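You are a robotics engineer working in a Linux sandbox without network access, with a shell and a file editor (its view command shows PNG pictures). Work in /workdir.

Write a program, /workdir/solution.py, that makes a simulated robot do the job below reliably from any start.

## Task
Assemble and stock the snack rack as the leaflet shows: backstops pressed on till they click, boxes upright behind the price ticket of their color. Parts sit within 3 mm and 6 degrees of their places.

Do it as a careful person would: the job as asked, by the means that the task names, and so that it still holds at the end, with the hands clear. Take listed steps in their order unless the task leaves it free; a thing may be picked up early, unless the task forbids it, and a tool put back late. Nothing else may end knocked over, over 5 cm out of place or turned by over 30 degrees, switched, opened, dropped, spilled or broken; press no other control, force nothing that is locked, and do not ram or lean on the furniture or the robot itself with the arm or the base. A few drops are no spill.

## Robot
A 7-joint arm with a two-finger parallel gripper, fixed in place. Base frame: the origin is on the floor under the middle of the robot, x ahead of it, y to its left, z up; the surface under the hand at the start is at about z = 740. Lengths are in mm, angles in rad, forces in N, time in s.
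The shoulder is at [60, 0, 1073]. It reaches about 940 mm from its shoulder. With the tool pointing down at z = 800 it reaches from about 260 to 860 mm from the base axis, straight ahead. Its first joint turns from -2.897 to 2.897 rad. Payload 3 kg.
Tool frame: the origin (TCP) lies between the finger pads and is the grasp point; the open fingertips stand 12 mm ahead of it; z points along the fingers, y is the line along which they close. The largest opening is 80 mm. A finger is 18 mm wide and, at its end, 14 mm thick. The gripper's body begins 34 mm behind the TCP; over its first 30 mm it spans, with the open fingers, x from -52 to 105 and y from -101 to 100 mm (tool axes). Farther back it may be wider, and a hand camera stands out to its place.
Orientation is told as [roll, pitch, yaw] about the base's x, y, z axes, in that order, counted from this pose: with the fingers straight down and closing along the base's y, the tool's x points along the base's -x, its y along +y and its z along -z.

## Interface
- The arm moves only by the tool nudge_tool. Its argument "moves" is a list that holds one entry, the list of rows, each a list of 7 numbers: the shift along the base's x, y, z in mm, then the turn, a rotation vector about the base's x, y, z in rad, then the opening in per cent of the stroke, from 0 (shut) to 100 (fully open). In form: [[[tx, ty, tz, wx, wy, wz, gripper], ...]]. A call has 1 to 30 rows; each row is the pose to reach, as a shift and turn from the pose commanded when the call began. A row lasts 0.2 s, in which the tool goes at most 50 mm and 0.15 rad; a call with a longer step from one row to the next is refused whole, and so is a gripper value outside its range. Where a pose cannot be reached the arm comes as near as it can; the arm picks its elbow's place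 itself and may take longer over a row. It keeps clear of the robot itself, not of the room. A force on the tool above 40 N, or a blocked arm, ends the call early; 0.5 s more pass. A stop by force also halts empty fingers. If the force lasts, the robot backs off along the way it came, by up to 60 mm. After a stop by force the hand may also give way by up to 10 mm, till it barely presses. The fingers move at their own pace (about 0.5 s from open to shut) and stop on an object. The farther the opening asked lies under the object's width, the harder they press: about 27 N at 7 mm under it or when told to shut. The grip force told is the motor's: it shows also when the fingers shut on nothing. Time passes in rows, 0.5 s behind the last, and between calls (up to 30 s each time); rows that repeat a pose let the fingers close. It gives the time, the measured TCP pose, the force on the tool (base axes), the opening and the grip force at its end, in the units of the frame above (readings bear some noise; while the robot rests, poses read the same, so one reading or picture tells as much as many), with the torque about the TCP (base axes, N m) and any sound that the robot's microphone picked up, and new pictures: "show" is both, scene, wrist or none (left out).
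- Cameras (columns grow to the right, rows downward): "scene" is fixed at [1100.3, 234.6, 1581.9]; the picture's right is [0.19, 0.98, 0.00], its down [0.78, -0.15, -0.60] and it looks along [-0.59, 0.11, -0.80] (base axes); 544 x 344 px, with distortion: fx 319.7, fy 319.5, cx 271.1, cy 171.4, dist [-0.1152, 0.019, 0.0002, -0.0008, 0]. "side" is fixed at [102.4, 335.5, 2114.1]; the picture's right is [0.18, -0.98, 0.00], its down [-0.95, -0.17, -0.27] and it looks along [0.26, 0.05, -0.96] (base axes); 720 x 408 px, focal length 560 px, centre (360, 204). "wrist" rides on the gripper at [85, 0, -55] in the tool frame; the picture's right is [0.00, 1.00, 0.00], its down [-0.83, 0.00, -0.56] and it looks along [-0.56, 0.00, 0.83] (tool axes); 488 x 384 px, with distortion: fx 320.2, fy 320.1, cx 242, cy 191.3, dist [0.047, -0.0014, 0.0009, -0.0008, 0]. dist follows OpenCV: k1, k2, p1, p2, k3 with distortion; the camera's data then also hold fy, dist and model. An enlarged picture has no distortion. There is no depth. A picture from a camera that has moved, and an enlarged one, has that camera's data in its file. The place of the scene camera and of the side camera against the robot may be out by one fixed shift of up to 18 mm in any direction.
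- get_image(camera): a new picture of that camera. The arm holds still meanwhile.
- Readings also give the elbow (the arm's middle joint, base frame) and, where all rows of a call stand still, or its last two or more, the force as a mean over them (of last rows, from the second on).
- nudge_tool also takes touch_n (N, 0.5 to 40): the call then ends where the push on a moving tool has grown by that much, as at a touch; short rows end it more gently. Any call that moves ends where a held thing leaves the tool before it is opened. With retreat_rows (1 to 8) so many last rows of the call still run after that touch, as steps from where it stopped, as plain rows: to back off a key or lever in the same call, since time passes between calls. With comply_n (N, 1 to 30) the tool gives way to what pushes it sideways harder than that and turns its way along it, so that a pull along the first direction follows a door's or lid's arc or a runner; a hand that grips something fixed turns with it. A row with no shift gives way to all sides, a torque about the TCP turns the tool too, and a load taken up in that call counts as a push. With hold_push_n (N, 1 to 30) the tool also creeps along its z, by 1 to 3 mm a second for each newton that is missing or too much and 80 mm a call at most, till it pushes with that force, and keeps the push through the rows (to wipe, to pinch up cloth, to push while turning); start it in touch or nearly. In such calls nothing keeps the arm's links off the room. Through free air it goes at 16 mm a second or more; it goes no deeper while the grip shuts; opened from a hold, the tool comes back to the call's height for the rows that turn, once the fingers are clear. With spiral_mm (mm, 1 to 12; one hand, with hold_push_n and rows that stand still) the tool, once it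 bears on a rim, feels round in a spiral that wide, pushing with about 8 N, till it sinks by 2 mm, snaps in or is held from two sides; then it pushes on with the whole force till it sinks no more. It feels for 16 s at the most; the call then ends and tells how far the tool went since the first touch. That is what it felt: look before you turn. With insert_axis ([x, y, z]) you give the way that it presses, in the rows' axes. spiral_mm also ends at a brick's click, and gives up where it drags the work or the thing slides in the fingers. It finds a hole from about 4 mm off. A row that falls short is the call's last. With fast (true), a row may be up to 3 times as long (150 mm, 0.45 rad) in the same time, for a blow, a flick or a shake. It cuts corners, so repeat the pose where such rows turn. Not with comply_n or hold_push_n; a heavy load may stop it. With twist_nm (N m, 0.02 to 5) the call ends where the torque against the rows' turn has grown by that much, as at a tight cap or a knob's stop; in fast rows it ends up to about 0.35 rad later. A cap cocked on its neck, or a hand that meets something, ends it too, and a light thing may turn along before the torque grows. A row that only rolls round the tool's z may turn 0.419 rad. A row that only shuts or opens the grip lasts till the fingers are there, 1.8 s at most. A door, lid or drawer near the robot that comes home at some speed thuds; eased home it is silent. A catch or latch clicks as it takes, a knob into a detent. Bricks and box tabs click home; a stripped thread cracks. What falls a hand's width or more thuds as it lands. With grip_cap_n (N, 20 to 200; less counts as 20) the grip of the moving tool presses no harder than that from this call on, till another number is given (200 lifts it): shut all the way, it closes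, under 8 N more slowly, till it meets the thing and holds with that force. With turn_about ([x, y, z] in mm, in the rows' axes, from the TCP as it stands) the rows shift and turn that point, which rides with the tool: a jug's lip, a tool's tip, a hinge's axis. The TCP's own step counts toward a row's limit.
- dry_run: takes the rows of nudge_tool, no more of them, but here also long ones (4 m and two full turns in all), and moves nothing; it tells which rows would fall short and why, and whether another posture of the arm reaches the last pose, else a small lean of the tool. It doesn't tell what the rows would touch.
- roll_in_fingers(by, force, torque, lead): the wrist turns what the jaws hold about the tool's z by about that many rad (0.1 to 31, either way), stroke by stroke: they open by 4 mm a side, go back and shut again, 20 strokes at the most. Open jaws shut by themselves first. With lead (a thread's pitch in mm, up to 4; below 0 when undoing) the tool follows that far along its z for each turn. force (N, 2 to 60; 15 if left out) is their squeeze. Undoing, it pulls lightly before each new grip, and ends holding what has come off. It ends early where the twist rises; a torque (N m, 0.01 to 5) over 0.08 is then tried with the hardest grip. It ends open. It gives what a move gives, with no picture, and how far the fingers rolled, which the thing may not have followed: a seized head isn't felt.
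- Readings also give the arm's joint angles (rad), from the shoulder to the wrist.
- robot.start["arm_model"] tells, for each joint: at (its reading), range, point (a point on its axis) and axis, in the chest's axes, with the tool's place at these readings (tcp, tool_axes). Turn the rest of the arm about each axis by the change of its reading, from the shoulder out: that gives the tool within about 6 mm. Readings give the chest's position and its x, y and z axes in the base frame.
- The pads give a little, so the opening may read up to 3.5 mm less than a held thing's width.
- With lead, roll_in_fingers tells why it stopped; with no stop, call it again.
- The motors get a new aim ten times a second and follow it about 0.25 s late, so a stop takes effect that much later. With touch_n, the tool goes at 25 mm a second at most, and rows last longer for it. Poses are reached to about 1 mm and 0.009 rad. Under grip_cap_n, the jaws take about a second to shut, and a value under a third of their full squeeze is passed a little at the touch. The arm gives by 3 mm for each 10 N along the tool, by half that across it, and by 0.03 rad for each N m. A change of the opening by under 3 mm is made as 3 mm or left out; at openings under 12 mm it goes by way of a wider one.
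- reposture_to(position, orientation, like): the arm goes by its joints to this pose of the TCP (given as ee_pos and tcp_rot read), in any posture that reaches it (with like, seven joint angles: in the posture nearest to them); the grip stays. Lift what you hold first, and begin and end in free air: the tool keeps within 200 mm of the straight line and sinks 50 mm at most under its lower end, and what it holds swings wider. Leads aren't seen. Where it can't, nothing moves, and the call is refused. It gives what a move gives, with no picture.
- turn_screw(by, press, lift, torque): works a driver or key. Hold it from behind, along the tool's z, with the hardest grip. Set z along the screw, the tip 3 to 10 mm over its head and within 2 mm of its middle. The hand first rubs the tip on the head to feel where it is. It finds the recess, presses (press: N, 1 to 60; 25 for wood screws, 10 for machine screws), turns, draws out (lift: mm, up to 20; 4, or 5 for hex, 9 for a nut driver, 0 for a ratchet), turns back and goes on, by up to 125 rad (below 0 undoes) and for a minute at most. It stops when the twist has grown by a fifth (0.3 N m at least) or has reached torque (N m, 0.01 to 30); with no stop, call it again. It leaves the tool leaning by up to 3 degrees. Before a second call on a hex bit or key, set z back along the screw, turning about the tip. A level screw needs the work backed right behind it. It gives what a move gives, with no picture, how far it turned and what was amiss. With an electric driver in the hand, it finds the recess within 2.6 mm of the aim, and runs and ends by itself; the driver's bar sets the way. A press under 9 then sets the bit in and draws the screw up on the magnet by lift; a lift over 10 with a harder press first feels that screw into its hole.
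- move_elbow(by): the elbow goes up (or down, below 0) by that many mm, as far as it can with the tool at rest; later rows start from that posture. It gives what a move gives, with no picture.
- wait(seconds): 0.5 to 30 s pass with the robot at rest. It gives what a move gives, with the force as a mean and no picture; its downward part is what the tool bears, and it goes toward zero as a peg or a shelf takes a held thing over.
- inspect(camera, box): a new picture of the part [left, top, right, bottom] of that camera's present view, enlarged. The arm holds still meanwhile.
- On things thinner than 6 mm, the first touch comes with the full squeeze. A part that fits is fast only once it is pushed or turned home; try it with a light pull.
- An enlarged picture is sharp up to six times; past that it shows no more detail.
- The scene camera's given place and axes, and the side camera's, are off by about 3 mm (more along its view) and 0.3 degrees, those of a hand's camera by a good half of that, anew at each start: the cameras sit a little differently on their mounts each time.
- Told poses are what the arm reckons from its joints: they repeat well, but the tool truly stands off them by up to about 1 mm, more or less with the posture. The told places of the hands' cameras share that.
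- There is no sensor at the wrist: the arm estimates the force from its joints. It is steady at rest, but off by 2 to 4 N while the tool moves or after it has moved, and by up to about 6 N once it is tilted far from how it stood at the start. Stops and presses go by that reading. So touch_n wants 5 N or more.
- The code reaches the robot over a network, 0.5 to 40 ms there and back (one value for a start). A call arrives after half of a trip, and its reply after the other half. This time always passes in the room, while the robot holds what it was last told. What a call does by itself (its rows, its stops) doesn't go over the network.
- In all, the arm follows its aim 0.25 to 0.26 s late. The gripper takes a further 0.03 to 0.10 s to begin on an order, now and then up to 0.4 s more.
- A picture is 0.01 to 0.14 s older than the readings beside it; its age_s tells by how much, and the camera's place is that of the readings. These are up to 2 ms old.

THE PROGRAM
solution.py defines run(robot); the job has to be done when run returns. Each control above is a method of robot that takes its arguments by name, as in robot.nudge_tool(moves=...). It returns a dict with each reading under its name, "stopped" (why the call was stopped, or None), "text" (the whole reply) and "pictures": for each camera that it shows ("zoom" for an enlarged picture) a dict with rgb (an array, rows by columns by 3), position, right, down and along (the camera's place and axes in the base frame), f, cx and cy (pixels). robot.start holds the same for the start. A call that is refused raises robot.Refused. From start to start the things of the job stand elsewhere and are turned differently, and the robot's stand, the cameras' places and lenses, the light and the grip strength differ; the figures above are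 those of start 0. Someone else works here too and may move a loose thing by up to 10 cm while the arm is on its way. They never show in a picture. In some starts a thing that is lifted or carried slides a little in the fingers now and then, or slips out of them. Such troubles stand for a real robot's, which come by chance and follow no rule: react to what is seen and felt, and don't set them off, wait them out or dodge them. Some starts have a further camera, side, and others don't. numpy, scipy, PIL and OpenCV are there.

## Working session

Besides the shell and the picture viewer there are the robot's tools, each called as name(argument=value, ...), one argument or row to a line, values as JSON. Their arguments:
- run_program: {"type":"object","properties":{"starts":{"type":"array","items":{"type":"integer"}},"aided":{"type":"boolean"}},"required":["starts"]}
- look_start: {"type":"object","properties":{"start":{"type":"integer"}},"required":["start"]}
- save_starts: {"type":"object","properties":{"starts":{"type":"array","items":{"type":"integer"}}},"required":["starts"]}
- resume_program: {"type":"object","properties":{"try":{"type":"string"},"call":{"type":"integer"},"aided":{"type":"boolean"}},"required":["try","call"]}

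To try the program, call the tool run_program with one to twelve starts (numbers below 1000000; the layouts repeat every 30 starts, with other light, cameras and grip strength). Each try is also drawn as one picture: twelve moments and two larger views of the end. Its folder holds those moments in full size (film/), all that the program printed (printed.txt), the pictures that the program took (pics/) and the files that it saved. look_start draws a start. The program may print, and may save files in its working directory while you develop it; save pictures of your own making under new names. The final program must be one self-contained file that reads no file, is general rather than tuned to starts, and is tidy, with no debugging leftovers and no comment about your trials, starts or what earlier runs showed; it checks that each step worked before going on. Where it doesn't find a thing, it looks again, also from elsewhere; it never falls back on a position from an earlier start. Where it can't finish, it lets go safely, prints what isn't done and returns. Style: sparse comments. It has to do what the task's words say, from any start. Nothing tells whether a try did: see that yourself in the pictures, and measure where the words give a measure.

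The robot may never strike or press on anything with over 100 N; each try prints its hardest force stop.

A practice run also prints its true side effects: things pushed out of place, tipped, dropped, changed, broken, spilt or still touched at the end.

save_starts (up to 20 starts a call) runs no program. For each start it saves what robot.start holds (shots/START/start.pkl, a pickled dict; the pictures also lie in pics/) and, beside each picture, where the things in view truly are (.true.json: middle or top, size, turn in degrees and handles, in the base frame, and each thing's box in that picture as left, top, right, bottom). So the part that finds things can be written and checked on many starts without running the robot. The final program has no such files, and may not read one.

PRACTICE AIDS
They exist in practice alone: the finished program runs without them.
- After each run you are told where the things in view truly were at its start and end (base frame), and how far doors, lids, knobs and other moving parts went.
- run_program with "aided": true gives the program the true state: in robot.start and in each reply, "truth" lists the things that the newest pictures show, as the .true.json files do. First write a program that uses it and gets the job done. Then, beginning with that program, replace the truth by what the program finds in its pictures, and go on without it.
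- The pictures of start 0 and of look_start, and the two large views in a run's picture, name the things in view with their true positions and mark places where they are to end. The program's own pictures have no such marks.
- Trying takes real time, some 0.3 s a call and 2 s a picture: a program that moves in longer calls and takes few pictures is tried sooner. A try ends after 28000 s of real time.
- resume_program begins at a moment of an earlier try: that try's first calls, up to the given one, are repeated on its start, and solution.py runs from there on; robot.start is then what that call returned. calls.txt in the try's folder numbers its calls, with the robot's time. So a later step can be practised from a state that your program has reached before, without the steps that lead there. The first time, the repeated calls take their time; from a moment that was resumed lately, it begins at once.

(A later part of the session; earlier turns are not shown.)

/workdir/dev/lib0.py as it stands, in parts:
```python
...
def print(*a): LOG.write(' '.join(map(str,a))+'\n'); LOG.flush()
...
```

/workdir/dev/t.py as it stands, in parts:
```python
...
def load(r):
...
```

```bash
cd /workdir; cat dev/p3.py dev/p2b.py dev/p2.py dev/dbg.py dev/mk.sh
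```

```text
# ---------------------------------------------------------------- the arm

STROKE = 80
ARM_SPAN = 698
MOUNT = Pose((85, 0, -55), rot(-.597 * Y) @ rot(np.pi / 2 * Z))


def hand(yaw, pitch=0.0):
    """Fingers down and the camera facing along yaw; pitch swings the fingertips that way."""
    return rot(yaw * Z) @ rot(-pitch * Y) @ np.diag([-1., 1, -1])


class Trouble(Exception):
    pass


class Arm:
    def __init__(self, robot):
        self.robot = robot
        self.shoulder = np.add(robot.start["chest position"], robot.start["arm_model"]["point"][0])
        self.sounds = []
        self.read(robot.start)
        self.aim, self.grip = self.tool, min(self.opening, STROKE)

    def read(self, reply):
        self.tool = Pose(reply["ee_pos"], Rotation.from_euler("xyz", reply["tcp_rot"]).as_matrix() @ hand(0))
        self.opening, self.squeeze = reply["width"], reply["finger_force"]
        self.force = np.array(reply.get("mean force", reply["wrist_force"]), float)
        for line in reply["text"].splitlines():
            if line.startswith("heard:"):
                self.sounds += line.replace(",", " ").split()[1:]

    def bearing(self, point):
        return np.arctan2(*(point - self.shoulder)[1::-1])

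    def stretch(self, pose):
        """The distance from shoulder to wrist that a pose of the tool takes."""
        wrist = pose((0, 0, -207)) - self.shoulder
        along = wrist @ pose.R[:, 2]
        return np.hypot(along, norm(wrist - along * pose.R[:, 2]) - 88)

    def move(self, *poses, grip=None, step=45, rest=0, **options):
        """Goes through the poses in straight lines. Gives why it stopped early, or None."""
        self.grip = self.grip if grip is None else float(np.clip(grip, 0, STROKE))
        path = [self.aim]
        for pose in poses or [self.aim]:
            start = path[-1]
            change = np.append(pose.p - start.p, rotvec(pose.R @ start.R.T))
            count = int(max(norm(change[:3]) / step, norm(change[3:]) / .14)) + 1
            path += [start.nudged(change * (i + 1) / count) for i in range(count)]
        path += path[-1:] * rest
        for first in range(1, len(path), 30):
            start, leg = self.aim, path[first:first + 30]
            rows = [[*(q.p - start.p).tolist(), *rotvec(q.R @ start.R.T).tolist(), 100 * self.grip / STROKE]
                    for q in leg]
            reply = self.robot.nudge_tool(moves=[rows], **options)
            self.read(reply)
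            stopped, self.aim = reply["stopped"], leg[-1]
            if stopped and "row's line" in stopped:
                way = unit(leg[-1].p - start.p)
                self.aim = Pose(start.p + way * ((self.tool.p - start.p) @ way), leg[-1].R)
            elif stopped or "out of reach" in reply["text"]:
                stopped, self.aim = stopped or "out of reach", self.tool
            if stopped:
                return stopped
        return None

    def go(self, *poses, **options):
        stopped = self.move(*poses, **options)
        if stopped:
            raise Trouble(stopped.split(";")[0])

    def settle(self, pose, within=.7, turn=.008):
        """Goes to a pose in free air and takes out what the arm misses it by."""
        self.go(pose, step=25)
        for _ in range(3):
            miss = np.append(self.tool.p - pose.p, rotvec(self.tool.R @ pose.R.T))
            if norm(miss[:2]) < within and abs(miss[5]) < turn and norm(miss[3:5]) < .01:
                break
            self.aim = pose.nudged(.65 * miss)
            self.go(pose)

    def feel(self, pose, beyond=0, force=9):
        """Goes gently down to a pose, or beyond, till something holds the tool up. Gives how far over it it ends."""
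        short = np.inf
        for limit in (force - 2, force, force, force, force):
            before, stopped = short, self.move(pose.shifted(-beyond * Z), step=5, touch_n=limit)
            short = self.tool.p[2] - pose.p[2]
            if not stopped or short < 2.5 or short > before - 1:
                break
        return short

    def viewpoint(self, target, yaw, distance, pitch=0.0):
        """A pose from which the camera faces the target, looking flatter where the reach asks for it."""
        while True:
            R = hand(yaw, pitch)
            pose = Pose(target - R @ MOUNT(distance * Z), R)
            if self.stretch(pose) < ARM_SPAN or pitch > .5:
                return pose
            pitch += .05


class Kind:
    """A sort of part, with its origin under its middle. The patch is what shows its colour from above."""

    def __init__(self, name, colour, size, radius=0.0):
        self.name, self.colour, self.size = name, colour, np.array(size, float)
        self.height, self.plate = size[2], min(size) < 5
        self.length, self.across = (X, Y) if size[0] > size[1] else (Y, X)
        self.shape = self.standing = self.patch = Shape(5, colour, creases=radius < 1)
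        self.top, block = self.height * Z, corners(self.height / 2 * Z, size)
        if name == "backstop":
            self.shape.solid(corners((0, 0, 7), (size[0], 23.6, 14)))
            self.shape.solid(corners((0, -9.5, 38), (size[0], 5, 52)), radius, lambda a, b: a[2] + b[2] > 30)
            self.top = self.top - 9.5 * Y
        else:
            self.shape.solid(block, radius)
        self.marks = self.top - 1.5 * Z + np.outer((0, -.35, .35), self.length * size)
        if self.plate:
            block[::2, 2] = SLOT_DEPTH
            self.standing = Shape(5, colour).solid(block, radius, lambda a, b: a[2] + b[2] > 2 * SLOT_DEPTH)
            self.patch = self.standing if colour == "black" else Shape(3).solid(block, radius)
        elif name == "box":
            self.shape = Shape(5, colour).solid(block * (.99, 1, 1))
            self.patch = Shape(4).solid(corners(self.top - Z, (*size[:2], 2)))


DIVIDER = Kind("divider", "white", (3.1, 110, 58), .7)
FENCE = Kind("fence", "black", (232.5, 3.8, 52), .7)
BACKSTOP = Kind("backstop", "yellow", (33.5, 24, 64), 1.5)
BOXES = {colour: Kind("box", colour, (56.7, 27.2, 99.6)) for colour in LANES}
TICKETS = {colour: Kind("ticket", colour, (49.4, 2.6, 35.8)) for colour in LANES}
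HOLDER = Shape().slot(0, 0, 0, SLOT_DEPTH - .2, 9.8, 117, 1.4)

# The leaflet's order. Within a row the middle box goes first, where the fingers still have room.
STEPS = ([(DIVIDER, (x, 17.7)) for x in (-40, 40)]
         + [(BACKSTOP, (x, 57)) for x in LANES.values()]
         + [(FENCE, (0, -45.2))]
         + [(BOXES[c], (LANES[c], y)) for y in (23, -19.2) for c in ("green", "red", "blue")]
         + [(TICKETS[c], (LANES[c], -73.2)) for c in ("blue", "red", "green")])


# ---------------------------------------------------------------- the kit (mm; x to the right, y to the rear)

FLOOR, TRAY_FLOOR, SLOT_DEPTH = 12, 4, 14
LANES = {"red": -80, "green": 0, "blue": 80}


def rack_shape():
    shape = Shape(8).solid(corners((0, 0, 6), (252, 170, 12)), 2.8, lambda a, b: a[2] + b[2] > 1)
    top = FLOOR + SLOT_DEPTH - .2
    shape.slot(0, -45.2, FLOOR, top, 240, 10.8, 1.4)
    for x in LANES.values():
        shape.slot(x, -73.2, FLOOR, top, 56.8, 9.4, 1.4)
        shape.solid(corners((x, 57, 16.8), (19.8, 9.8, 9.6)), edges=lambda a, b: a[2] + b[2] > 25)
    for side in (-1, 1):
        shape.slot(40 * side, 17.7, FLOOR, top, 9.8, 117, 1.4)
        wall = corners((120.6 * side, 18.8, 20), (4.6, 115.6, 16))
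        wall[1::2, 2] = 51.5, 81.5, 51.5, 81.5
        shape.solid(wall, 1.2, lambda a, b: a[2] + b[2] > 25)
    return shape


def finger_shape(side):
    shape = Shape().solid(corners((0, 6.5 * side, 2.5), (20, 16, 16.5)), edges=None)
    shank = corners((0, 8 * side, -22), (22, 16, 36))
    shank[::2, 1] += side * np.where(abs(shank[::2, 1]) > 8, 28, 10)
    return shape.solid(shank, edges=None)


def pad_shape(side):
    out, shape = side * Y, Shape(2)
    for a, b, bright in (((9, 9, -4), (9, 9, 9), out), ((9, 1, -4.9), (9, 7, -4.9), -Z),
                         ((9, 1, 9.8), (9, 8, 9.8), Z), ((7, 8, -4.9), (-7, 8, -4.9), out)):
        shape.line(a * (X + out + Z), b * (X + out + Z), X, X, bright)
    return shape


class Base:
    colour, size, length = "grey", np.array([252, 170, 81]), X
    shape = standing = patch = rack_shape()
    marks = np.array([(0, 0, 12), (-80, 25, 12), (80, 25, 12), (-105, -60, 12), (105, -60, 12)], float)


FINGERS = {side: finger_shape(side) for side in (-1, 1)}
PADS = {side: pad_shape(side) for side in (-1, 1)}


def fingers(view, shapes=FINGERS):
    return [(shape, view.tool @ Pose(side * view.opening / 2 * Y)) for side, shape in shapes.items()]


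import pickle as _pk, time as _time, traceback as _tb
_LOG=open('log.txt','w'); _PICS=[]; _TR=[]; _TRUTH=[None]
np.set_printoptions(suppress=True,precision=2,linewidth=200)
def log(*a): _LOG.write(' '.join(map(str,a))+'\n'); _LOG.flush()
class _Spy:
    def __init__(s,r): s.r=r; s.start=r.start; s.Refused=r.Refused; s.last=r.start; s.n=0; _TRUTH[0]=r.start.get('truth')
    def __getattr__(s,name):
        def f(**k):
            o=getattr(s.r,name)(**k); s.n+=1; _TRUTH[0]=o.get('truth')
            if 'ee_pos' in o: s.last=o
            if name=='nudge_tool':
                ex=[l[:70] for l in o['text'].split('\n') if l.startswith(('heard','out of','stopped'))]
                m=k['moves'][0]
                log('      #%d t=%.0f'%(s.n,o['clock']),len(m),np.array(m[-1][:3]).round(1),'g%.1f'%(m[-1][6]*.8),{a:b for a,b in k.items() if a!='moves'} or '',o['ee_pos'],'F',o['wrist_force'],'w',o['width'],o['finger_force'],ex or '')
                _TR.append(dict(n=s.n,p=o['ee_pos'],rot=o['tcp_rot'],truth=o.get('truth'),w=o['width'],q=o['joint angles']))
            for c,p in (o.get('pictures') or {}).items():
                l=s.last; _PICS.append(dict(n=s.n,cam=c,pic=p,p=np.array(l['ee_pos']),R=Rotation.from_euler('xyz',l['tcp_rot']).as_matrix()@hand(0),w=l['width'],truth=o.get('truth')))
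                log('      #%d pic %d'%(s.n,len(_PICS)),c)
            return o
        return f
_NM={'red':'raisins','green':'mints','blue':'almonds'}
def _true(k,p):
    n=k if isinstance(k,str) else _NM[k.colour] if k.name=='box' else k.colour+' price' if k.name=='ticket' else k.name
    c=[t for t in _TRUTH[0] or [] if n in t['name']]
    return n,min(c,key=lambda t:norm(t['centre']-p)) if c else None
def chk(tag,k,pose):
    p=pose((40 if isinstance(k,str) else k.height/2)*Z);n,t=_true(k,p)
    if t: log('  ',tag,n,'err',((p-t['centre'])@pose.R).round(1),'yaw %.1f'%np.degrees(wrap(pose.yaw-np.radians(t['yaw']))),'tilt %.1f/%d'%(np.degrees(np.arccos(min(1,pose.R[2,2]))),t['tilt']))
    else: log('  ',tag,n,p.round(1),'yaw %.1f'%np.degrees(pose.yaw),'tilt %.1f'%np.degrees(np.arccos(min(1,pose.R[2,2]))))
def final(job): _pk.dump((job.mount.p,job.mount.R,job.rack.p,job.rack.R),open('cal.pkl','wb'))
_run=run
def run(robot):
    t=_time.time(); c=_time.process_time()
    try: _run(_Spy(robot))
    finally:
        log('real',round(_time.time()-t),'cpu',round(_time.process_time()-c))
        _pk.dump(_PICS,open('log.pkl','wb')); _pk.dump(_TR,open('tr.pkl','wb'))
#!/bin/bash
cd /workdir/dev
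if [ "$1" = final ]; then cat p1.py p2.py p2b.py p3.py p4.py | grep -v '# DBG' > ../solution.py; else cat p1.py p2.py p2b.py p3.py p4.py dbg.py > ../solution.py; fi
python3 -c "import ast;ast.parse(open('../solution.py').read())"; wc -l ../solution.py
```

```bash
cd /workdir; cat dev/p1.py; cat dev/ed.py dev/mv.py dev/lg.sh dev/t.py; ls runs | tail -20
```

```text
"""Assembles and stocks the snack rack, guided by edge models fitted to the hand camera's pictures."""
import functools
import itertools

import cv2
import numpy as np
from scipy.spatial.transform import Rotation

X, Y, Z = np.eye(3)


# ---------------------------------------------------------------- geometry

def rot(vector):
    return cv2.Rodrigues(np.asarray(vector, float))[0]


def rotvec(matrix):
    return Rotation.from_matrix(matrix).as_rotvec()


def norm(v):
    return np.linalg.norm(v, axis=-1)


def unit(v):
    return v / np.maximum(norm(v), 1e-9)[..., None]


def wrap(angle):
    return (angle + np.pi) % (2 * np.pi) - np.pi


class Pose:
    def __init__(self, p=(0, 0, 0), R=np.eye(3)):
        self.p, self.R = np.array(p, float), R

    def __call__(self, points):
        return np.asarray(points, float) @ self.R.T + self.p

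    def __matmul__(self, other):
        return Pose(self(other.p), self.R @ other.R)

    def inv(self):
        return Pose(-self.p @ self.R, self.R.T)

    def shifted(self, d):
        return Pose(self.p + d, self.R)

    def nudged(self, step):
        """Shifted and turned about its own origin, along the outer axes."""
        return Pose(self.p + step[:3], rot(step[3:]) @ self.R)

    @property
    def yaw(self):
        return np.arctan2(self.R[1, 0], self.R[0, 0])


SIGNS = np.array(list(itertools.product((-1, 1), repeat=3)), float)


def corners(middle, size):
    return np.array(middle, float) + SIGNS * size / 2


class Shape:
    """Six-sided solids that hide things, and short pieces of edge to look for."""

    def __init__(self, piece=6, colour=None, creases=True):
        self.piece, self.colour, self.creases = piece, colour, creases
        self.solids = np.zeros((0, 6, 4))
        self.corners = np.zeros((0, 3))
        # Per piece: middle, half length, both faces' normals, way to its brighter side.
        self.edges = np.zeros((0, 5, 3))
        self.radii = np.zeros(0)

    @property
    def outer(self):
        pieces = np.flatnonzero((self.edges[:, 2] != self.edges[:, 3]).any(1))
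        return pieces[::1 + len(pieces) // 100]

    def line(self, a, b, n1, n2, bright=(0, 0, 0), radius=0):
        a, b = np.array(a, float), np.array(b, float)
        n = max(1, round(norm(b - a) / self.piece))
        rows = [(a + (b - a) * (i + .5) / n, (b - a) * .42 / n, n1, n2, bright) for i in range(n)]
        self.edges = np.concatenate([self.edges, rows])
        self.radii = np.concatenate([self.radii, [radius] * n])
        return self

    def solid(self, points, radius=0, edges=lambda a, b: True):
        planes = {}
        for axis, side in itertools.product(range(3), (-1, 1)):
            face = points[SIGNS[:, axis] == side]
            n = unit(np.cross(face[3] - face[0], face[2] - face[1]))
            n *= np.sign(n @ (face.mean(0) - points.mean(0)))
            planes[axis, side] = np.append(n, n @ face.mean(0) - radius)
        self.solids = np.concatenate([self.solids, [list(planes.values())]])
        self.corners = np.concatenate([self.corners, points])
        for i, j in itertools.combinations(range(8), 2):
            shared = np.flatnonzero(SIGNS[i] == SIGNS[j])
            if len(shared) == 2 and edges and edges(points[i], points[j]):
                n1, n2 = (planes[axis, SIGNS[i, axis]][:3] for axis in shared)
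                self.line(points[i] - radius * SIGNS[i], points[j] - radius * SIGNS[j], n1, n2, radius=radius)
        return self

    def slot(self, x, y, floor, top, width, depth, rim):
        """A slot's housing; its rim is brighter than what lies on either side of it."""
        self.solid(corners((x, y, (floor + top) / 2), (width, depth, top - floor)), edges=None)
        for out, along in ((X, Y), (-X, Y), (Y, X), (-Y, X)):
            for inset, bright in ((0, -out), (rim, out)):
                half = np.array([width / 2 - inset, depth / 2 - inset, 0])
                middle = np.array([x, y, top]) + out * half
                self.line(middle - along * half, middle + along * half, Z, Z, bright)
        return self


# ---------------------------------------------------------------- fitting models to pictures

# Middle hue, its width and the least saturation.
HUES = {"red": (358, 13, .4), "green": (125, 50, .25), "blue": (234, 20, .38), "yellow": (48, 12, .66)}


class View:
    def __init__(self, picture, tool=None, opening=0.0):
        self.rgb = picture["rgb"]
        self.tool, self.opening = tool, opening
        axes = np.array([picture[k] for k in ("right", "down", "along")]).T
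        self.told = Pose(picture["position"], rot(rotvec(axes)))
        self.camera = self.told
        self.focal = np.array([picture["f"], picture.get("fy", picture["f"])])
        self.centre = np.array([picture["cx"], picture["cy"]]) - .5
        self.dist = np.array(picture.get("dist", np.zeros(5)), float)
        self.size = np.array(self.rgb.shape[1::-1])
        self.tint = functools.cache(self.tint)
        self.tone = cv2.GaussianBlur(np.log(self.rgb.astype(np.float32) + 25), (0, 0), .7)

    def tint(self, colour):
        """How far each pixel has the colour, from 0 to 1."""
        smooth = cv2.GaussianBlur(self.rgb.astype(np.float32) / 255, (0, 0), .7)
        hue, saturation, value = cv2.split(cv2.cvtColor(smooth, cv2.COLOR_RGB2HSV))
        value = value / np.median(value)
        if colour in HUES:
            middle, width, least = HUES[colour]
            terms = (width - abs((hue - middle + 180) % 360 - 180)) / 4, (saturation - least) / .12
        elif colour == "white":
            terms = (.35 - saturation) / .2, (value * (1 - saturation) - 1.05) / 1.1
        elif colour == "black":
            terms = (.5 - value) / .3, 1
        else:
            terms = (.26 - saturation) / .15, (1.15 - value) / .2
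        return np.clip(np.minimum(*terms) + .5, 0, 1)

    def project(self, points):
        local = (points - self.camera.p) @ self.camera.R
        depth = np.maximum(local[..., 2], 1)
        x, y = np.clip(local[..., 0] / depth, -1.5, 1.5), np.clip(local[..., 1] / depth, -1.5, 1.5)
        k1, k2, p1, p2, k3 = self.dist
        r = x * x + y * y
        gain = 1 + r * (k1 + r * (k2 + r * k3))
        bent = (x * gain + 2 * p1 * x * y + p2 * (r + 2 * x * x), y * gain + p1 * (r + 2 * y * y) + 2 * p2 * x * y)
        return np.stack(bent, -1) * self.focal + self.centre

    def on_level(self, pixels, z):
        flat = ((np.reshape(pixels, (-1, 1, 2)) - self.centre) / self.focal).astype(float)
        flat = cv2.undistortPoints(flat, np.eye(3), self.dist)[:, 0]
        rays = np.column_stack([flat, np.ones(len(flat))]) @ self.camera.R.T
        return self.camera.p + rays * ((z - self.camera.p[2]) / np.minimum(rays[:, 2:], -1e-3))

    def inside(self, pixels, margin=3):
        return ((pixels > margin) & (pixels < self.size - 1 - margin)).all(-1)

    def hidden(self, points, bodies):
        """Which points lie behind any of the bodies, given as (shape, pose)."""
        result = np.zeros(len(points), bool)
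        for shape, pose in bodies:
            local, eye = pose.inv()(points), pose.inv()(self.camera.p)
            normals = shape.solids[..., :3]
            room = shape.solids[..., 3:] - normals @ local.T
            pace = normals @ unit(eye - local).T
            reach = room / np.where(abs(pace) < 1e-9, 1e-9, pace)
            enter = np.where(pace <= -1e-9, reach, .8).max(1, initial=.8)
            leave = np.where(pace > -1e-9, reach, np.inf).min(1)
            result |= ((enter < leave - .1) & (enter < norm(eye - local))).any(0)
        return result


def sample(image, pixels):
    grid = pixels.reshape(len(pixels), -1, 2).astype(np.float32)
    values = cv2.remap(image, grid, None, cv2.INTER_LINEAR, borderMode=cv2.BORDER_REPLICATE)
    return values.reshape(pixels.shape[:-1] + image.shape[2:])


class Outline:
    """The pieces of a shape's edges that a view shows, and the picture's edges beside them."""

    def __init__(self, view, shape, pose, others=()):
        middle, half, n1, n2, bright = shape.edges.transpose(1, 0, 2)
        to_eye = unit(pose.inv()(view.camera.p) - middle)
        front1, front2 = (to_eye * n1).sum(1) > 0, (to_eye * n2).sum(1) > 0
        out = unit(np.cross(half, to_eye))
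        out *= np.sign((out * (n1 + n2)).sum(1))[:, None]
        middle = middle + out * shape.radii[:, None]
        pixels = view.project(pose(middle))
        along = view.project(pose(middle + half)) - pixels
        keep = np.where(shape.creases & (shape.radii < .8), front1 | front2, front1 ^ front2) & (norm(along) > .7)
        keep[keep] = ~view.hidden(pose(middle[keep]), [(shape, pose)])
        keep &= view.inside(pixels)
        keep[keep] = ~view.hidden(pose(middle[keep]), others)
        self.view, self.colour = view, shape.colour
        self.points, self.pixels, self.along = middle[keep], pixels[keep], along[keep]
        self.across = unit(self.along)[:, ::-1] * (1, -1)
        self.polarity, self.outward = (
            np.sign(np.round(((view.project(pose(self.points + way[keep])) - self.pixels) * self.across).sum(1), 3))
            for way in (bright, out * (front1 ^ front2)[:, None]))

    def search(self, reach):
        """Keeps the four strongest steps of colour within reach (px) of each piece."""
        steps = np.arange(-reach - 1, reach + 1.1, .5)
        if not len(self.points):
            self.offsets = self.strength = np.zeros((0, 4))
            return self
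        grid = (self.pixels[:, None, None] + steps[:, None, None] * self.across[:, None, None]
                + np.linspace(-1, 1, 9)[:, None] * self.along[:, None, None])
        profile = sample(self.view.tone, grid).mean(2)
        slope = profile[:, 2:] - profile[:, :-2]
        signed = np.maximum(slope.mean(2) * self.polarity[:, None], 0)
        slope = np.where(self.polarity[:, None] == 0, np.sqrt((slope ** 2).mean(2)), signed)
        left, mid, right = slope[:, :-2], slope[:, 1:-1], slope[:, 2:]
        peaks = np.where((mid >= left) & (mid > right) & (mid > .012), mid, 0)
        places = steps[2:-2] + .25 * (left - right) / np.minimum(left + right - 2 * mid, -1e-9)
        merits = peaks
        if self.colour:
            tint = sample(self.view.tint(self.colour), grid).mean(2)
            tint = np.pad(tint, ((0, 0), (1, 1)), "edge")
            merits = peaks * (1 + 10 * np.maximum((tint[:, :-6] - tint[:, 6:]) * self.outward[:, None], 0))
        best = np.argsort(-merits, 1)[:, :4]
        peaks, merits, places = (np.take_along_axis(a, best, 1) for a in (peaks, merits, places))
        self.offsets = np.where(peaks > 0, places, 99)
        self.strength = np.minimum(peaks / .04, 1) * np.sqrt(merits / np.maximum(merits[:, :1], 1e-9))
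        return self

    def shift(self, pose):
        return ((self.view.project(pose(self.points)) - self.pixels) * self.across).sum(1)

    def match(self, pose, slack):
        """Each piece's miss (px) of its likeliest edge, and the weight of that."""
        misses = self.shift(pose)[:, None] - self.offsets
        weights = self.strength / (1 + (misses / slack) ** 2) ** 2
        best = weights.argmax(1)[:, None]
        return np.take_along_axis(misses, best, 1)[:, 0], np.take_along_axis(weights, best, 1)[:, 0]


def adjust(sights, spread, reach, start=None):
    """Finds the numbers x, expected within their spread of 0, that lay the models' edges on the pictures'.

    sights(x) lists (view, shape, pose, bodies in the way). Gives x and how well each sight agrees.
    """
    spread = np.array(spread, float)
    x = np.zeros(len(spread)) if start is None else start / spread
    while True:
        outlines = [Outline(*sight).search(reach) for sight in sights(x * spread)]

        def shifts(at):
            return np.concatenate([o.shift(s[2]) for o, s in zip(outlines, sights(at * spread))])

        def matches(slack):
            return [o.match(s[2], slack) for o, s in zip(outlines, sights(x * spread))]

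        here = shifts(x)
        slopes = np.array([(shifts(x + .01 * e) - here) / .01 for e in np.eye(len(x))])
        for slack in np.geomspace(reach * .8, reach * .35, 6):
            miss, weight = (np.concatenate(m) for m in zip(*matches(slack)))
            weighted = slopes * weight / slack ** 2
            x = x - np.linalg.solve(weighted @ slopes.T + np.eye(len(x)), weighted @ miss + x)
        if reach <= 3:
            return x * spread, [w.sum() / (len(w) + 3) for _, w in matches(2)]
        reach = max(3, reach // 2)


def refine(view, shape, pose, spread, others, reach, pivot=(0, 0, 0)):
    """Fits one shape, free by spread (shifts, then turns about the pivot) along its own axes."""
    def placed(x):
        return pose @ Pose(pivot).nudged(x) @ Pose(pivot).inv()

    x, (agreement,) = adjust(lambda x: [(view, shape, placed(x), others)], spread, reach)
    return placed(x), agreement


def scan(view, shape, pose, shifts, others, cost):
    """The pose with that one of the shifts which fits best, when each mm of shift has a cost."""
    def merit(shift):
        guess = pose.shifted(shift)
        return (Outline(view, shape, guess, others).search(4).match(guess, 3)[1] - .45).sum() - cost * norm(shift)

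    return pose.shifted(max(shifts, key=merit))


def contrast(view, tint, shape, R, places, gap=1.5):
    """For each place of the shape: how much more of the tint lies just inside its outline than outside."""
    middle, _, n1, n2, _ = (shape.edges[shape.outer] @ R.T).transpose(1, 0, 2)
    points = np.reshape(places, (-1, 1, 3)) + middle
    to_eye = view.camera.p - points
    rim = ((to_eye * n1).sum(2) > 0) ^ ((to_eye * n2).sum(2) > 0)
    inner, outer = view.project(points - (n1 + n2) * 1.2), view.project(points + (n1 + n2) * (gap + 1))
    rim &= view.inside(outer)
    return ((sample(tint, inner) - sample(tint, outer)) * rim).sum(1) / (rim.sum(1) + .04 * len(middle))


def spot(view, tint, shape, marks, attitudes, radius, count):
    """The likeliest poses of a shape, shifted level from one of the attitudes, with the tint at its marks."""
    near = attitudes[0].p
    step = max(2, 2.5 * norm(near - view.camera.p) / view.focal[0]) + norm(marks[0] - marks[-1]) / 150
    blur = .45 * step * view.focal[0] / norm(near - view.camera.p)
    wide, tint = cv2.dilate(tint, np.ones((5, 5))), cv2.GaussianBlur(tint, (0, 0), blur)
    pixels = np.argwhere(wide[::2, ::2] > .5)[:, ::-1] * 2.
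    found = []
    for attitude in attitudes if len(pixels) else []:
        anchor = attitude(marks[0])
        places = view.on_level(pixels, anchor[2]) - anchor + attitude.p
        places = places[norm((places - near)[:, :2]) < radius]
        places = places[np.unique(np.round(places / step) @ (1, 1e4, 0), return_index=True)[1]][:30000]
        if len(places):
            places = places[sample(wide, view.project(places[:, None] + marks @ attitude.R.T)).min(1) > .4]
        if len(places):
            scores = contrast(view, tint, shape, attitude.R, places, step)
            found += [(scores[i], Pose(places[i], attitude.R)) for i in np.argsort(-scores)[:40]]
    best = []
    for _, pose in sorted(found, key=lambda f: -f[0]):
        if len(best) < count and all(norm(pose(marks) - other(marks)).max() > 4 * step for other in best):
            best.append(pose)
    return best


def find(view, model, attitudes, radius, others, count=1):
    """Separate sightings of a model as (score, pose), the best first."""
    tint, found = view.tint(model.colour), []
    for pose in spot(view, tint, model.patch, model.marks, attitudes, radius, 2 * count + 3):
        pose, _ = refine(view, model.standing, pose, (4, 4, .5, .01, .01, .08), others, 6)
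        places = pose(np.outer(np.arange(-30, 31), model.length))
        pose = Pose(places[contrast(view, tint, model.patch, pose.R, places).argmax()], pose.R)
        pose, agreement = refine(view, model.standing, pose, (3, 3, 1, .01, .01, .03), others, 6)
        found.append((agreement * np.sqrt(max(contrast(view, tint, model.patch, pose.R, pose.p)[0], 0)), pose))
    separate = []
    for score, pose in sorted(found, key=lambda f: -f[0]):
        if all(norm(pose.p - other.p) > max(25, .45 * model.size.max()) for _, other in separate):
            separate.append((score, pose))
    return separate[:count]
class Ed:
    def __init__(s,f): s.f='/workdir/dev/'+f; s.s=open(s.f).read()
    def rep(s,a,b):
        assert s.s.count(a)==1,(s.s.count(a),a)
        s.s=s.s.replace(a,b); open(s.f,'w').write(s.s)
    def between(s,a,b,new):
        i=s.s.index(a); j=s.s.index(b,i+1) if b else len(s.s)
        s.s=s.s[:i]+new+s.s[j:]; open(s.f,'w').write(s.s)
import sys,pickle,re,numpy as np
for d in sys.argv[1:]:
    tr=pickle.load(open(d+'/tr.pkl','rb'));print('==',d);L={};st='';TR={}
    for l in open(d+'/log.txt'):
        if l.startswith('STEP'): st=l[5:].strip()
        m=re.match(r'\s+#(\d+) ',l)
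        if m: n=int(m[1]);L[n]=(st,re.sub(r'\s+',' ',re.sub(r'\[\d+\.\d, -?\d+\.\d, (\d+\.\d)\] F',r'z\1 F',l)).split('t=')[-1][:105])
        if l.startswith('TROUB'): TR[n]=l.strip()
    prev=None
    for e in tr:
        T=e['truth'];b=[t for t in T if 'base' in t['name']][0];a=np.radians(b['yaw']);R=np.array([[np.cos(a),-np.sin(a),0],[np.sin(a),np.cos(a),0],[0,0,1]])
        for t in T if prev else []:
            c=[u for u in prev['truth'] if u['name']==t['name']]
            if len(c)<sum(u['name']==t['name'] for u in T): continue
            u=min(c,key=lambda u:np.linalg.norm(np.subtract(u['centre'],t['centre'])));dd=np.subtract(t['centre'],u['centre'])
            inhand=min(np.linalg.norm(np.subtract(u['centre'],prev['p'])[:2]),np.linalg.norm(np.subtract(t['centre'],e['p'])[:2]))<23 and 'base' not in t['name']
            if np.linalg.norm(dd)>1.9 and not inhand and np.linalg.norm(np.subtract(t['centre'],b['centre']))<140: print(e['n'],t['name'],(dd@R).round(),'|',*L[e['n']])
        for n in (e['n'],e['n']+1):
            if n in TR: print(n,TR.pop(n),L[n][0])
        prev=e
#!/bin/bash
# lg.sh run from to
awk -v a="#$2" -v b="#$3" '$1==a{p=1} $1==b{exit} p' runs/$1/log.txt | sed -e 's/: the force on the tool changed.*//' -e 's/; the comm.*//' -e 's/  */ /g' -e "s/{'touch_n': \([0-9]*\)}/T\1/" -e 's/t=[0-9]* //' -e 's/, / /g'| cut -c1-150
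import os,glob,pickle,time,sys
for f in ('p1','p2','p2b','p3'):
    if os.path.exists(f'dev/{f}.py'): exec(open(f'dev/{f}.py').read())
from PIL import Image
np.set_printoptions(suppress=True,precision=2,linewidth=190)
def draw(view,bodies,sc=2,others=()):
    im=cv2.resize(view.rgb,None,fx=sc,fy=sc,interpolation=cv2.INTER_CUBIC); im=(255*(im/255.)**.7).astype('u1')
    for i,(sh,po) in enumerate(bodies):
        o=Outline(view,sh,po,[b for j,b in enumerate(bodies) if j!=i]+list(others)).search(3); m,w=o.match(po,2)
        for p,a,ww in zip(o.pixels,o.along,w):
            cv2.line(im,tuple(np.int32(((p-a*.6+.5)*sc-.5)*16)),tuple(np.int32(((p+a*.6+.5)*sc-.5)*16)),(0,255,0) if ww>.4 else (255,0,255),1,cv2.LINE_AA,4)
    return im[::-1,::-1] if view.tool is not None else im
def views(run,mount=None):
    L=pickle.load(open(run+'/log.pkl','rb'));V=[]
    for l in L:
        v=View(l['pic'],Pose(l['p'],l['R']),l['w']);v.camera=v.tool@(mount or MOUNT);v.truth=l['truth'];v.tag=l.get('tag');V.append(v)
    return V
def tpose(t,foot=False): return Pose([*t['centre'][:2],t['foot_top_z'][0] if foot else t['centre'][2]],rot(np.radians(t['yaw'])*Z))
def named(T,n): return [t for t in T if n in t['name']]
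def grid(ims,c,f='m.png'):
    ims=list(ims)+[ims[0]*0]*(-len(ims)%c);Image.fromarray(np.vstack([np.hstack(ims[i:i+c]) for i in range(0,len(ims),c)])).save(f)
def calib(V,B,pads=True):
    def s0(x):
        for v in V: v.camera=v.tool@MOUNT.nudged(x[:6])
        return [(v,*f,[]) for v in V for f in fingers(v,PADS)]
    sp=[2.5]*3+[.005]*3
    x,q0=adjust(s0,sp,20)
    def s1(x): return (s0(x) if pads else s0(x)[:0])+[(v,RACK,B.nudged(x[6:]),fingers(v)) for v in V]
    x,q=adjust(s1,sp+[3,3,3,1e-6,1e-6,.02],6,np.r_[x,np.zeros(6)]);s1(x)
    return MOUNT.nudged(x[:6]),B.nudged(x[6:]),x,q
KINDS={'lane divider':DIVIDER,'front fence':FENCE,'backstop':BACKSTOP,'box of raisins':BOXES['red'],'box of mints':BOXES['green'],'box of almonds':BOXES['blue'],**{c+' price ticket':TICKETS[c] for c in LANES}}
RACK=Base.shape
def load(r):
    c=pickle.load(open(r+'/cal.pkl','rb'));V=views(r,Pose(*c[:2]));n=0;st=''
    for v in V: v.tags=[]
    for l in open(r+'/log.txt'):
        if l.startswith('STEP'): st=l[5:].strip()
        elif ' pic ' in l: n=int(l.split()[2])-1;V[n].step=st
        elif '#' not in l: V[n].tags.append(l.strip())
    for v in V: v.tag=' | '.join(v.tags)
    return V,Pose(*c[2:])
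def kindof(v):
    a=v.step.split(); return [k for k in KINDS.values() if [k.name,k.colour]==a[:2]][0]
def nearest(v,k):
    n=[n for n in KINDS if KINDS[n] is k][0];return min([tpose(t,1) for t in named(v.truth,n)],key=lambda t:norm(t(k.top)-v.tool.p))
exec(open('dev/p4.py').read());OUT=[]
def log(*a): pass
def chk(tag,k,p): OUT.append(tag)
def job(B,done=()):
    j=Job.__new__(Job);j.rack=B;j.done=list(done);return j
006_start6
006_start7
006_start8
006_start9
007_start10
007_start11
007_start13
007_start15
007_start22
007_start23
007_start25
007_start48
008_start18
008_start3
009_start18
009_start3
010_start2
010_start4
010_start8
010_start9
```

```bash
cd /workdir; ls runs/010_start2 runs/010_start2/film | head -40; ls runs/*.png 2>/dev/null | tail -3; tail -5 runs/010_start2/log.txt; cat runs/010_start2/printed.txt
```

```text
runs/010_start2:
cal.pkl
calls.txt
film
film.png
log.pkl
log.txt
pics
printed.txt
solution.py
tr.pkl

runs/010_start2/film:
00_0s.png
01_20s.png
02_43s.png
03_65s.png
04_88s.png
05_113s.png
06_143s.png
07_178s.png
08_226s.png
09_282s.png
10_350s.png
11_409s.png
   miss [ 1.24 -2.24  0.16] -0.004
TROUBLE it stands off its place
      #369 t=408 2 [0. 0. 0.] g61.5  [590.0, 204.3, 890.8] F [-0.7, -0.3, -0.1] w 61.3 0.0 
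      #370 t=409 3 [ 0.  0. 32.] g61.5  [590.6, 203.8, 922.5] F [-0.1, 0.9, -1.1] w 61.3 0.1 
real 431 cpu 9
stopped: it stands off its place 11
```

View /workdir/start0/pics/000_scene.png

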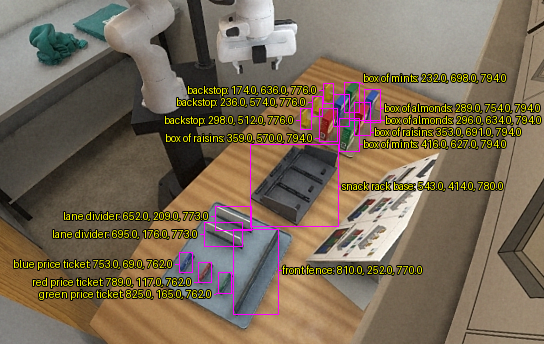

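View /workdir/runs/010_start4/film.png

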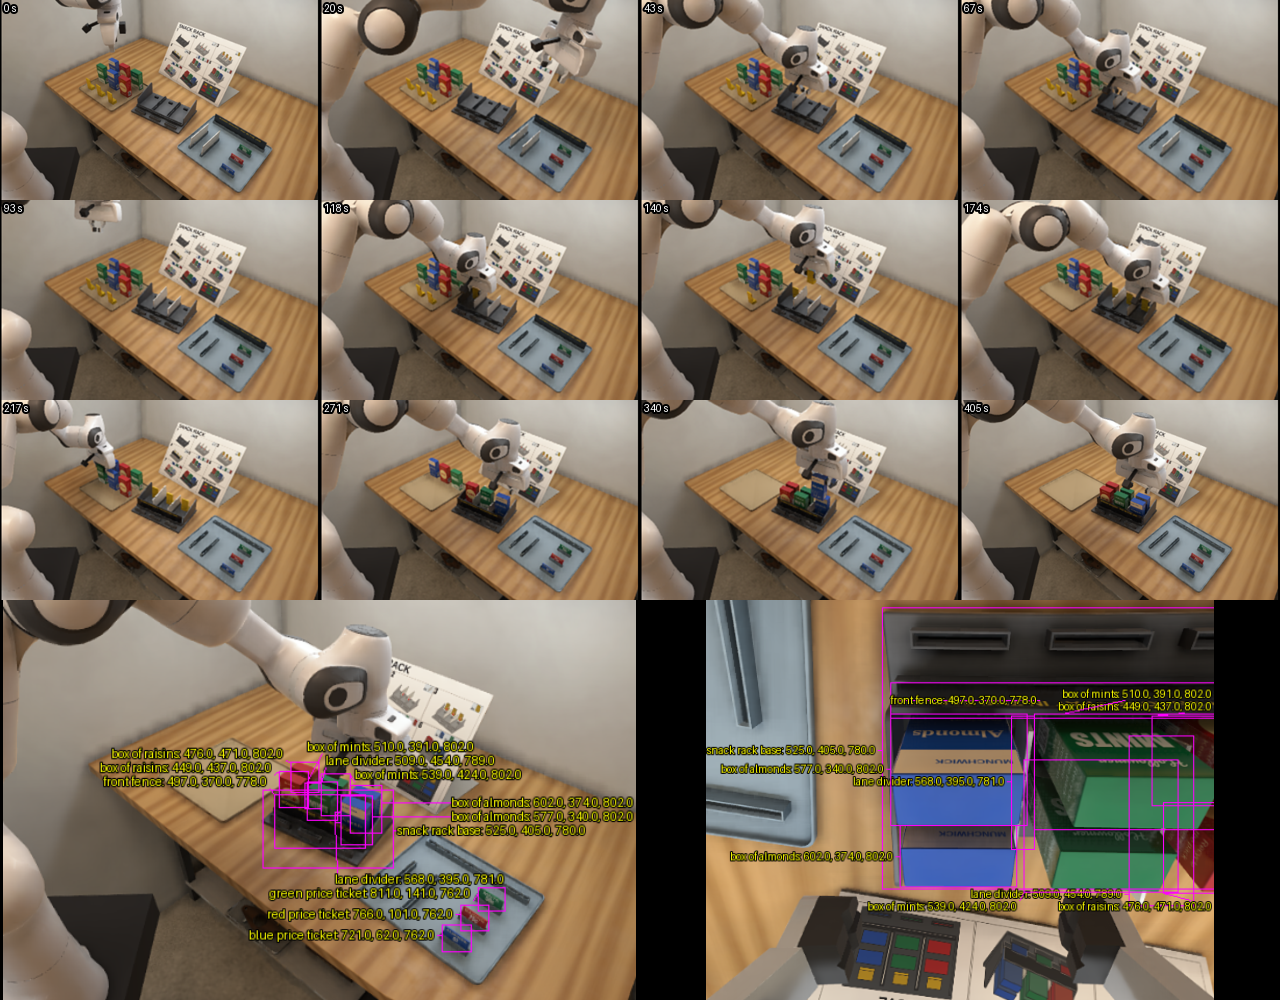

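```bash
cd /workdir; python3 dev/mv.py runs/010_start2 runs/010_start4 | cut -c1-190 | head -60; for r in runs/010*; do tail -1 $r/printed.txt; done
```

```text
== runs/010_start2
74 lane divider [-3.  0.  0.] | backstop yellow (-80, 57) 92 3 [ 0. 0. 32.] g39.0 z829.1 F [0.1, 0.6, -0.9] w 38.9 0.1 
86 TROUBLE stopped in row 5: the held thing left the tool backstop yellow (0, 57)
93 TROUBLE the fingers met something beside it backstop yellow (0, 57)
100 TROUBLE the fingers met something beside it backstop yellow (0, 57)
152 lane divider [ 3. -0.  0.] | backstop yellow (80, 57) 178 3 [ 0. 0. 32.] g39.0 z830.0 F [-0.6, -1.2, -0.2] w 38.9 0.0 
215 box of mints [6. 2. 0.] | box red (-80, 23) 249 2 [0. 0. 0.] g61.5 z838.9 F [-1.1, -0.4, -0.2] w 61.3 0.0 
233 box of mints [-4.  0.  0.] | box blue (80, 23) 269 2 [0. 0. 0.] g61.5 z839.7 F [0.4, -0.3, -0.8] w 61.3 0.1 
267 box of mints [ 4. -0.  0.] | box red (-80, -19.2) 307 2 [0. 0. 0.] g61.5 z839.0 F [0.5, -0.7, -0.2] w 61.3 0.1 
284 box of mints [-2.  1.  0.] | box blue (80, -19.2) 327 5 [ 0. 0. -24.] g55.0 {'touch_n': 7} z839.2 F [-0.8, -0.1, 0.3] w 57.2 11.2 ['stopped in row 5: the f
285 box of mints [-5. -1.  0.] | box blue (80, -19.2) 328 2 [0. 0. 0.] g61.5 z839.1 F [-0.8, -0.1, -0.7] w 61.3 0.1 
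288 TROUBLE it stands off its place box blue (80, -19.2)
309 TROUBLE it stands off its place box blue (80, -19.2)
330 TROUBLE it stands off its place box blue (80, -19.2)
349 TROUBLE it stands off its place box blue (80, -19.2)
368 TROUBLE it stands off its place box blue (80, -19.2)
== runs/010_start4
33 TROUBLE it stands off its place divider white (-40, 17.7)
92 lane divider [2. 1. 0.] | backstop yellow (-80, 57) 110 5 [ 0. 0. -24.] g0.0 {'touch_n': 7} z804.2 F [0.0, 1.0, 0.0] w 33.9 29.1 ['stopped in row 5: the forc
103 snack rack base [-2.  2.  0.] | backstop yellow (-80, 57) 128 3 [ 0. 0. 32.] g39.0 z829.2 F [1.2, 0.0, -0.6] w 38.9 0.0 ['heard: pop'] 
103 lane divider [-4.  3.  0.] | backstop yellow (-80, 57) 128 3 [ 0. 0. 32.] g39.0 z829.2 F [1.2, 0.0, -0.6] w 38.9 0.0 ['heard: pop'] 
103 lane divider [-0.  2.  0.] | backstop yellow (-80, 57) 128 3 [ 0. 0. 32.] g39.0 z829.2 F [1.2, 0.0, -0.6] w 38.9 0.0 ['heard: pop'] 
125 backstop [-2. -0.  0.] | backstop yellow (0, 57) 153 2 [0. 0. 0.] g39.0 z799.7 F [-1.1, 1.5, 0.7] w 39.1 0.3 ['stopped in row 1: the force on the tool pas
142 lane divider [-2. -0.  0.] | backstop yellow (80, 57) 172 5 [ 0. 0. -24.] g0.0 {'touch_n': 7} z801.7 F [-0.5, 1.1, 2.3] w 33.9 29.9 ['stopped in row 5: the for
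146 lane divider [ 4. -1.  0.] | backstop yellow (80, 57) 176 4 [-0.6 -0.4 -3. ] g0.0 z801.3 F [-3.9, -1.0, 17.2] w 33.9 29.3 
152 lane divider [-4. -1.  0.] | backstop yellow (80, 57) 184 3 [ 0. 0. 32.] g39.0 z829.7 F [1.5, 2.8, -0.8] w 38.9 0.0 
152 lane divider [2. 0. 0.] | backstop yellow (80, 57) 184 3 [ 0. 0. 32.] g39.0 z829.7 F [1.5, 2.8, -0.8] w 38.9 0.0 
259 box of mints [3. 1. 0.] | box red (-80, -19.2) 307 2 [0. 0. 0.] g61.5 z838.7 F [0.5, 1.5, 0.6] w 61.2 0.0 
276 box of mints [-2. -0.  0.] | box blue (80, -19.2) 326 2 [0. 0. 0.] g61.5 z838.9 F [1.4, 1.1, 0.2] w 61.2 0.1 
279 TROUBLE it stands off its place box blue (80, -19.2)
285 box of mints [-3.  0.  0.] | box blue (80, -19.2) 335 7 [ 0. 0. -34.] g69.0 {'touch_n': 7} z839.3 F [0.8, 1.7, 1.6] w 69.3 0.1 
298 TROUBLE it stands off its place box blue (80, -19.2)
317 TROUBLE it stands off its place box blue (80, -19.2)
336 TROUBLE it stands off its place box blue (80, -19.2)
355 TROUBLE it stands off its place box blue (80, -19.2)
stopped: it stands off its place 11
stopped: it stands off its place 11
```

```bash
cd /workdir; python3 - <<'E'
import pickle
tr=pickle.load(open('runs/010_start2/tr.pkl','rb'))
for t in tr[-1]['truth']: print(t)
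E
ls shots | head -3; ls shots/0 shots/0/pics 2>/dev/null; ls runs/010_start2/pics | head -5; ls runs/010_start2/pics | tail -5; head -c 600 runs/010_start2/calls.txt
```

```text
{'name': 'snack rack base', 'centre': [545.0, 273.0, 780.0], 'size': [252.0, 170.0, 80.0], 'yaw': -43.0, 'tilt': 0, 'foot_top_z': [740.0, 820.0]}
{'name': 'front fence', 'centre': [515.0, 240.0, 778.0], 'size': [233.0, 4.0, 52.0], 'yaw': -43.0, 'tilt': 0, 'foot_top_z': [752.0, 804.0]}
{'name': 'lane divider', 'centre': [528.0, 313.0, 781.0], 'size': [3.0, 110.0, 58.0], 'yaw': -43.0, 'tilt': 0, 'foot_top_z': [752.0, 810.0]}
{'name': 'lane divider', 'centre': [588.0, 258.0, 781.0], 'size': [3.0, 110.0, 58.0], 'yaw': -43.0, 'tilt': 3, 'foot_top_z': [752.0, 810.0]}
{'name': 'red price ticket', 'centre': [779.0, -17.0, 762.0], 'size': [50.0, 3.0, 36.0], 'yaw': -53.0, 'tilt': 0, 'foot_top_z': [744.0, 780.0]}
{'name': 'green price ticket', 'centre': [826.0, 19.0, 762.0], 'size': [50.0, 3.0, 36.0], 'yaw': -53.0, 'tilt': 0, 'foot_top_z': [744.0, 780.0]}
{'name': 'blue price ticket', 'centre': [731.0, -54.0, 762.0], 'size': [50.0, 3.0, 36.0], 'yaw': -53.0, 'tilt': 0, 'foot_top_z': [744.0, 780.0]}
{'name': 'box of raisins', 'centre': [472.0, 311.0, 802.0], 'size': [58.0, 28.0, 100.0], 'yaw': -44.0, 'tilt': 0, 'foot_top_z': [752.0, 852.0]}
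{'name': 'box of raisins', 'centre': [502.0, 344.0, 802.0], 'size': [58.0, 28.0, 100.0], 'yaw': -43.0, 'tilt': 0, 'foot_top_z': [752.0, 852.0]}
{'name': 'box of mints', 'centre': [530.0, 261.0, 802.0], 'size': [58.0, 28.0, 100.0], 'yaw': -43.0, 'tilt': 0, 'foot_top_z': [752.0, 852.0]}
{'name': 'box of mints', 'centre': [561.0, 291.0, 802.0], 'size': [58.0, 28.0, 100.0], 'yaw': -42.0, 'tilt': 0, 'foot_top_z': [752.0, 852.0]}
{'name': 'box of almonds', 'centre': [591.0, 202.0, 802.0], 'size': [58.0, 28.0, 100.0], 'yaw': -43.0, 'tilt': 0, 'foot_top_z': [752.0, 852.0]}
{'name': 'box of almonds', 'centre': [619.0, 234.0, 802.0], 'size': [58.0, 28.0, 100.0], 'yaw': -42.0, 'tilt': 0, 'foot_top_z': [752.0, 852.0]}
{'name': 'backstop', 'centre': [525.0, 369.0, 784.0], 'size': [34.0, 24.0, 64.0], 'yaw': -43.0, 'tilt': 0, 'foot_top_z': [752.0, 816.0]}
{'name': 'backstop', 'centre': [584.0, 314.0, 784.0], 'size': [34.0, 24.0, 64.0], 'yaw': -42.0, 'tilt': 0, 'foot_top_z': [752.0, 816.0]}
{'name': 'backstop', 'centre': [643.0, 260.0, 784.0], 'size': [34.0, 24.0, 64.0], 'yaw': -43.0, 'tilt': 0, 'foot_top_z': [752.0, 816.0]}
0
1
10
shots/0:
pics
start.pkl

shots/0/pics:
000_scene.json
000_scene.png
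000_scene.true.json
000_side.json
000_side.png
000_side.true.json
000_wrist.json
000_wrist.png
000_wrist.true.json
000_scene.json
000_scene.png
000_side.json
000_side.png
000_wrist.json
401_wrist.png
403_wrist.json
403_wrist.png
409_wrist.json
409_wrist.png
1 0.0 s get_image
2 3.0 s nudge_tool
3 3.0 s get_image
4 7.0 s nudge_tool
5 7.0 s get_image
6 10.3 s nudge_tool
7 10.3 s get_image
8 13.4 s nudge_tool
9 13.4 s get_image
10 16.6 s nudge_tool
11 16.6 s get_image
12 20.1 s nudge_tool
13 20.1 s get_image
14 23.8 s nudge_tool
15 23.8 s get_image
16 24.8 s nudge_tool
17 26.9 s nudge_tool
18 28.0 s nudge_tool
19 29.3 s nudge_tool
20 29.3 s get_image
21 32.3 s nudge_tool
22 32.3 s get_image
23 33.9 s nudge_tool
24 33.9 s get_image
25 34.6 s nudge_tool
26 36.4 s nudge_tool
27 37.5 s nudge_tool
28 38.6 s nudge_tool
29 39.6 s nudge_tool
30 39.6 s get_im
```

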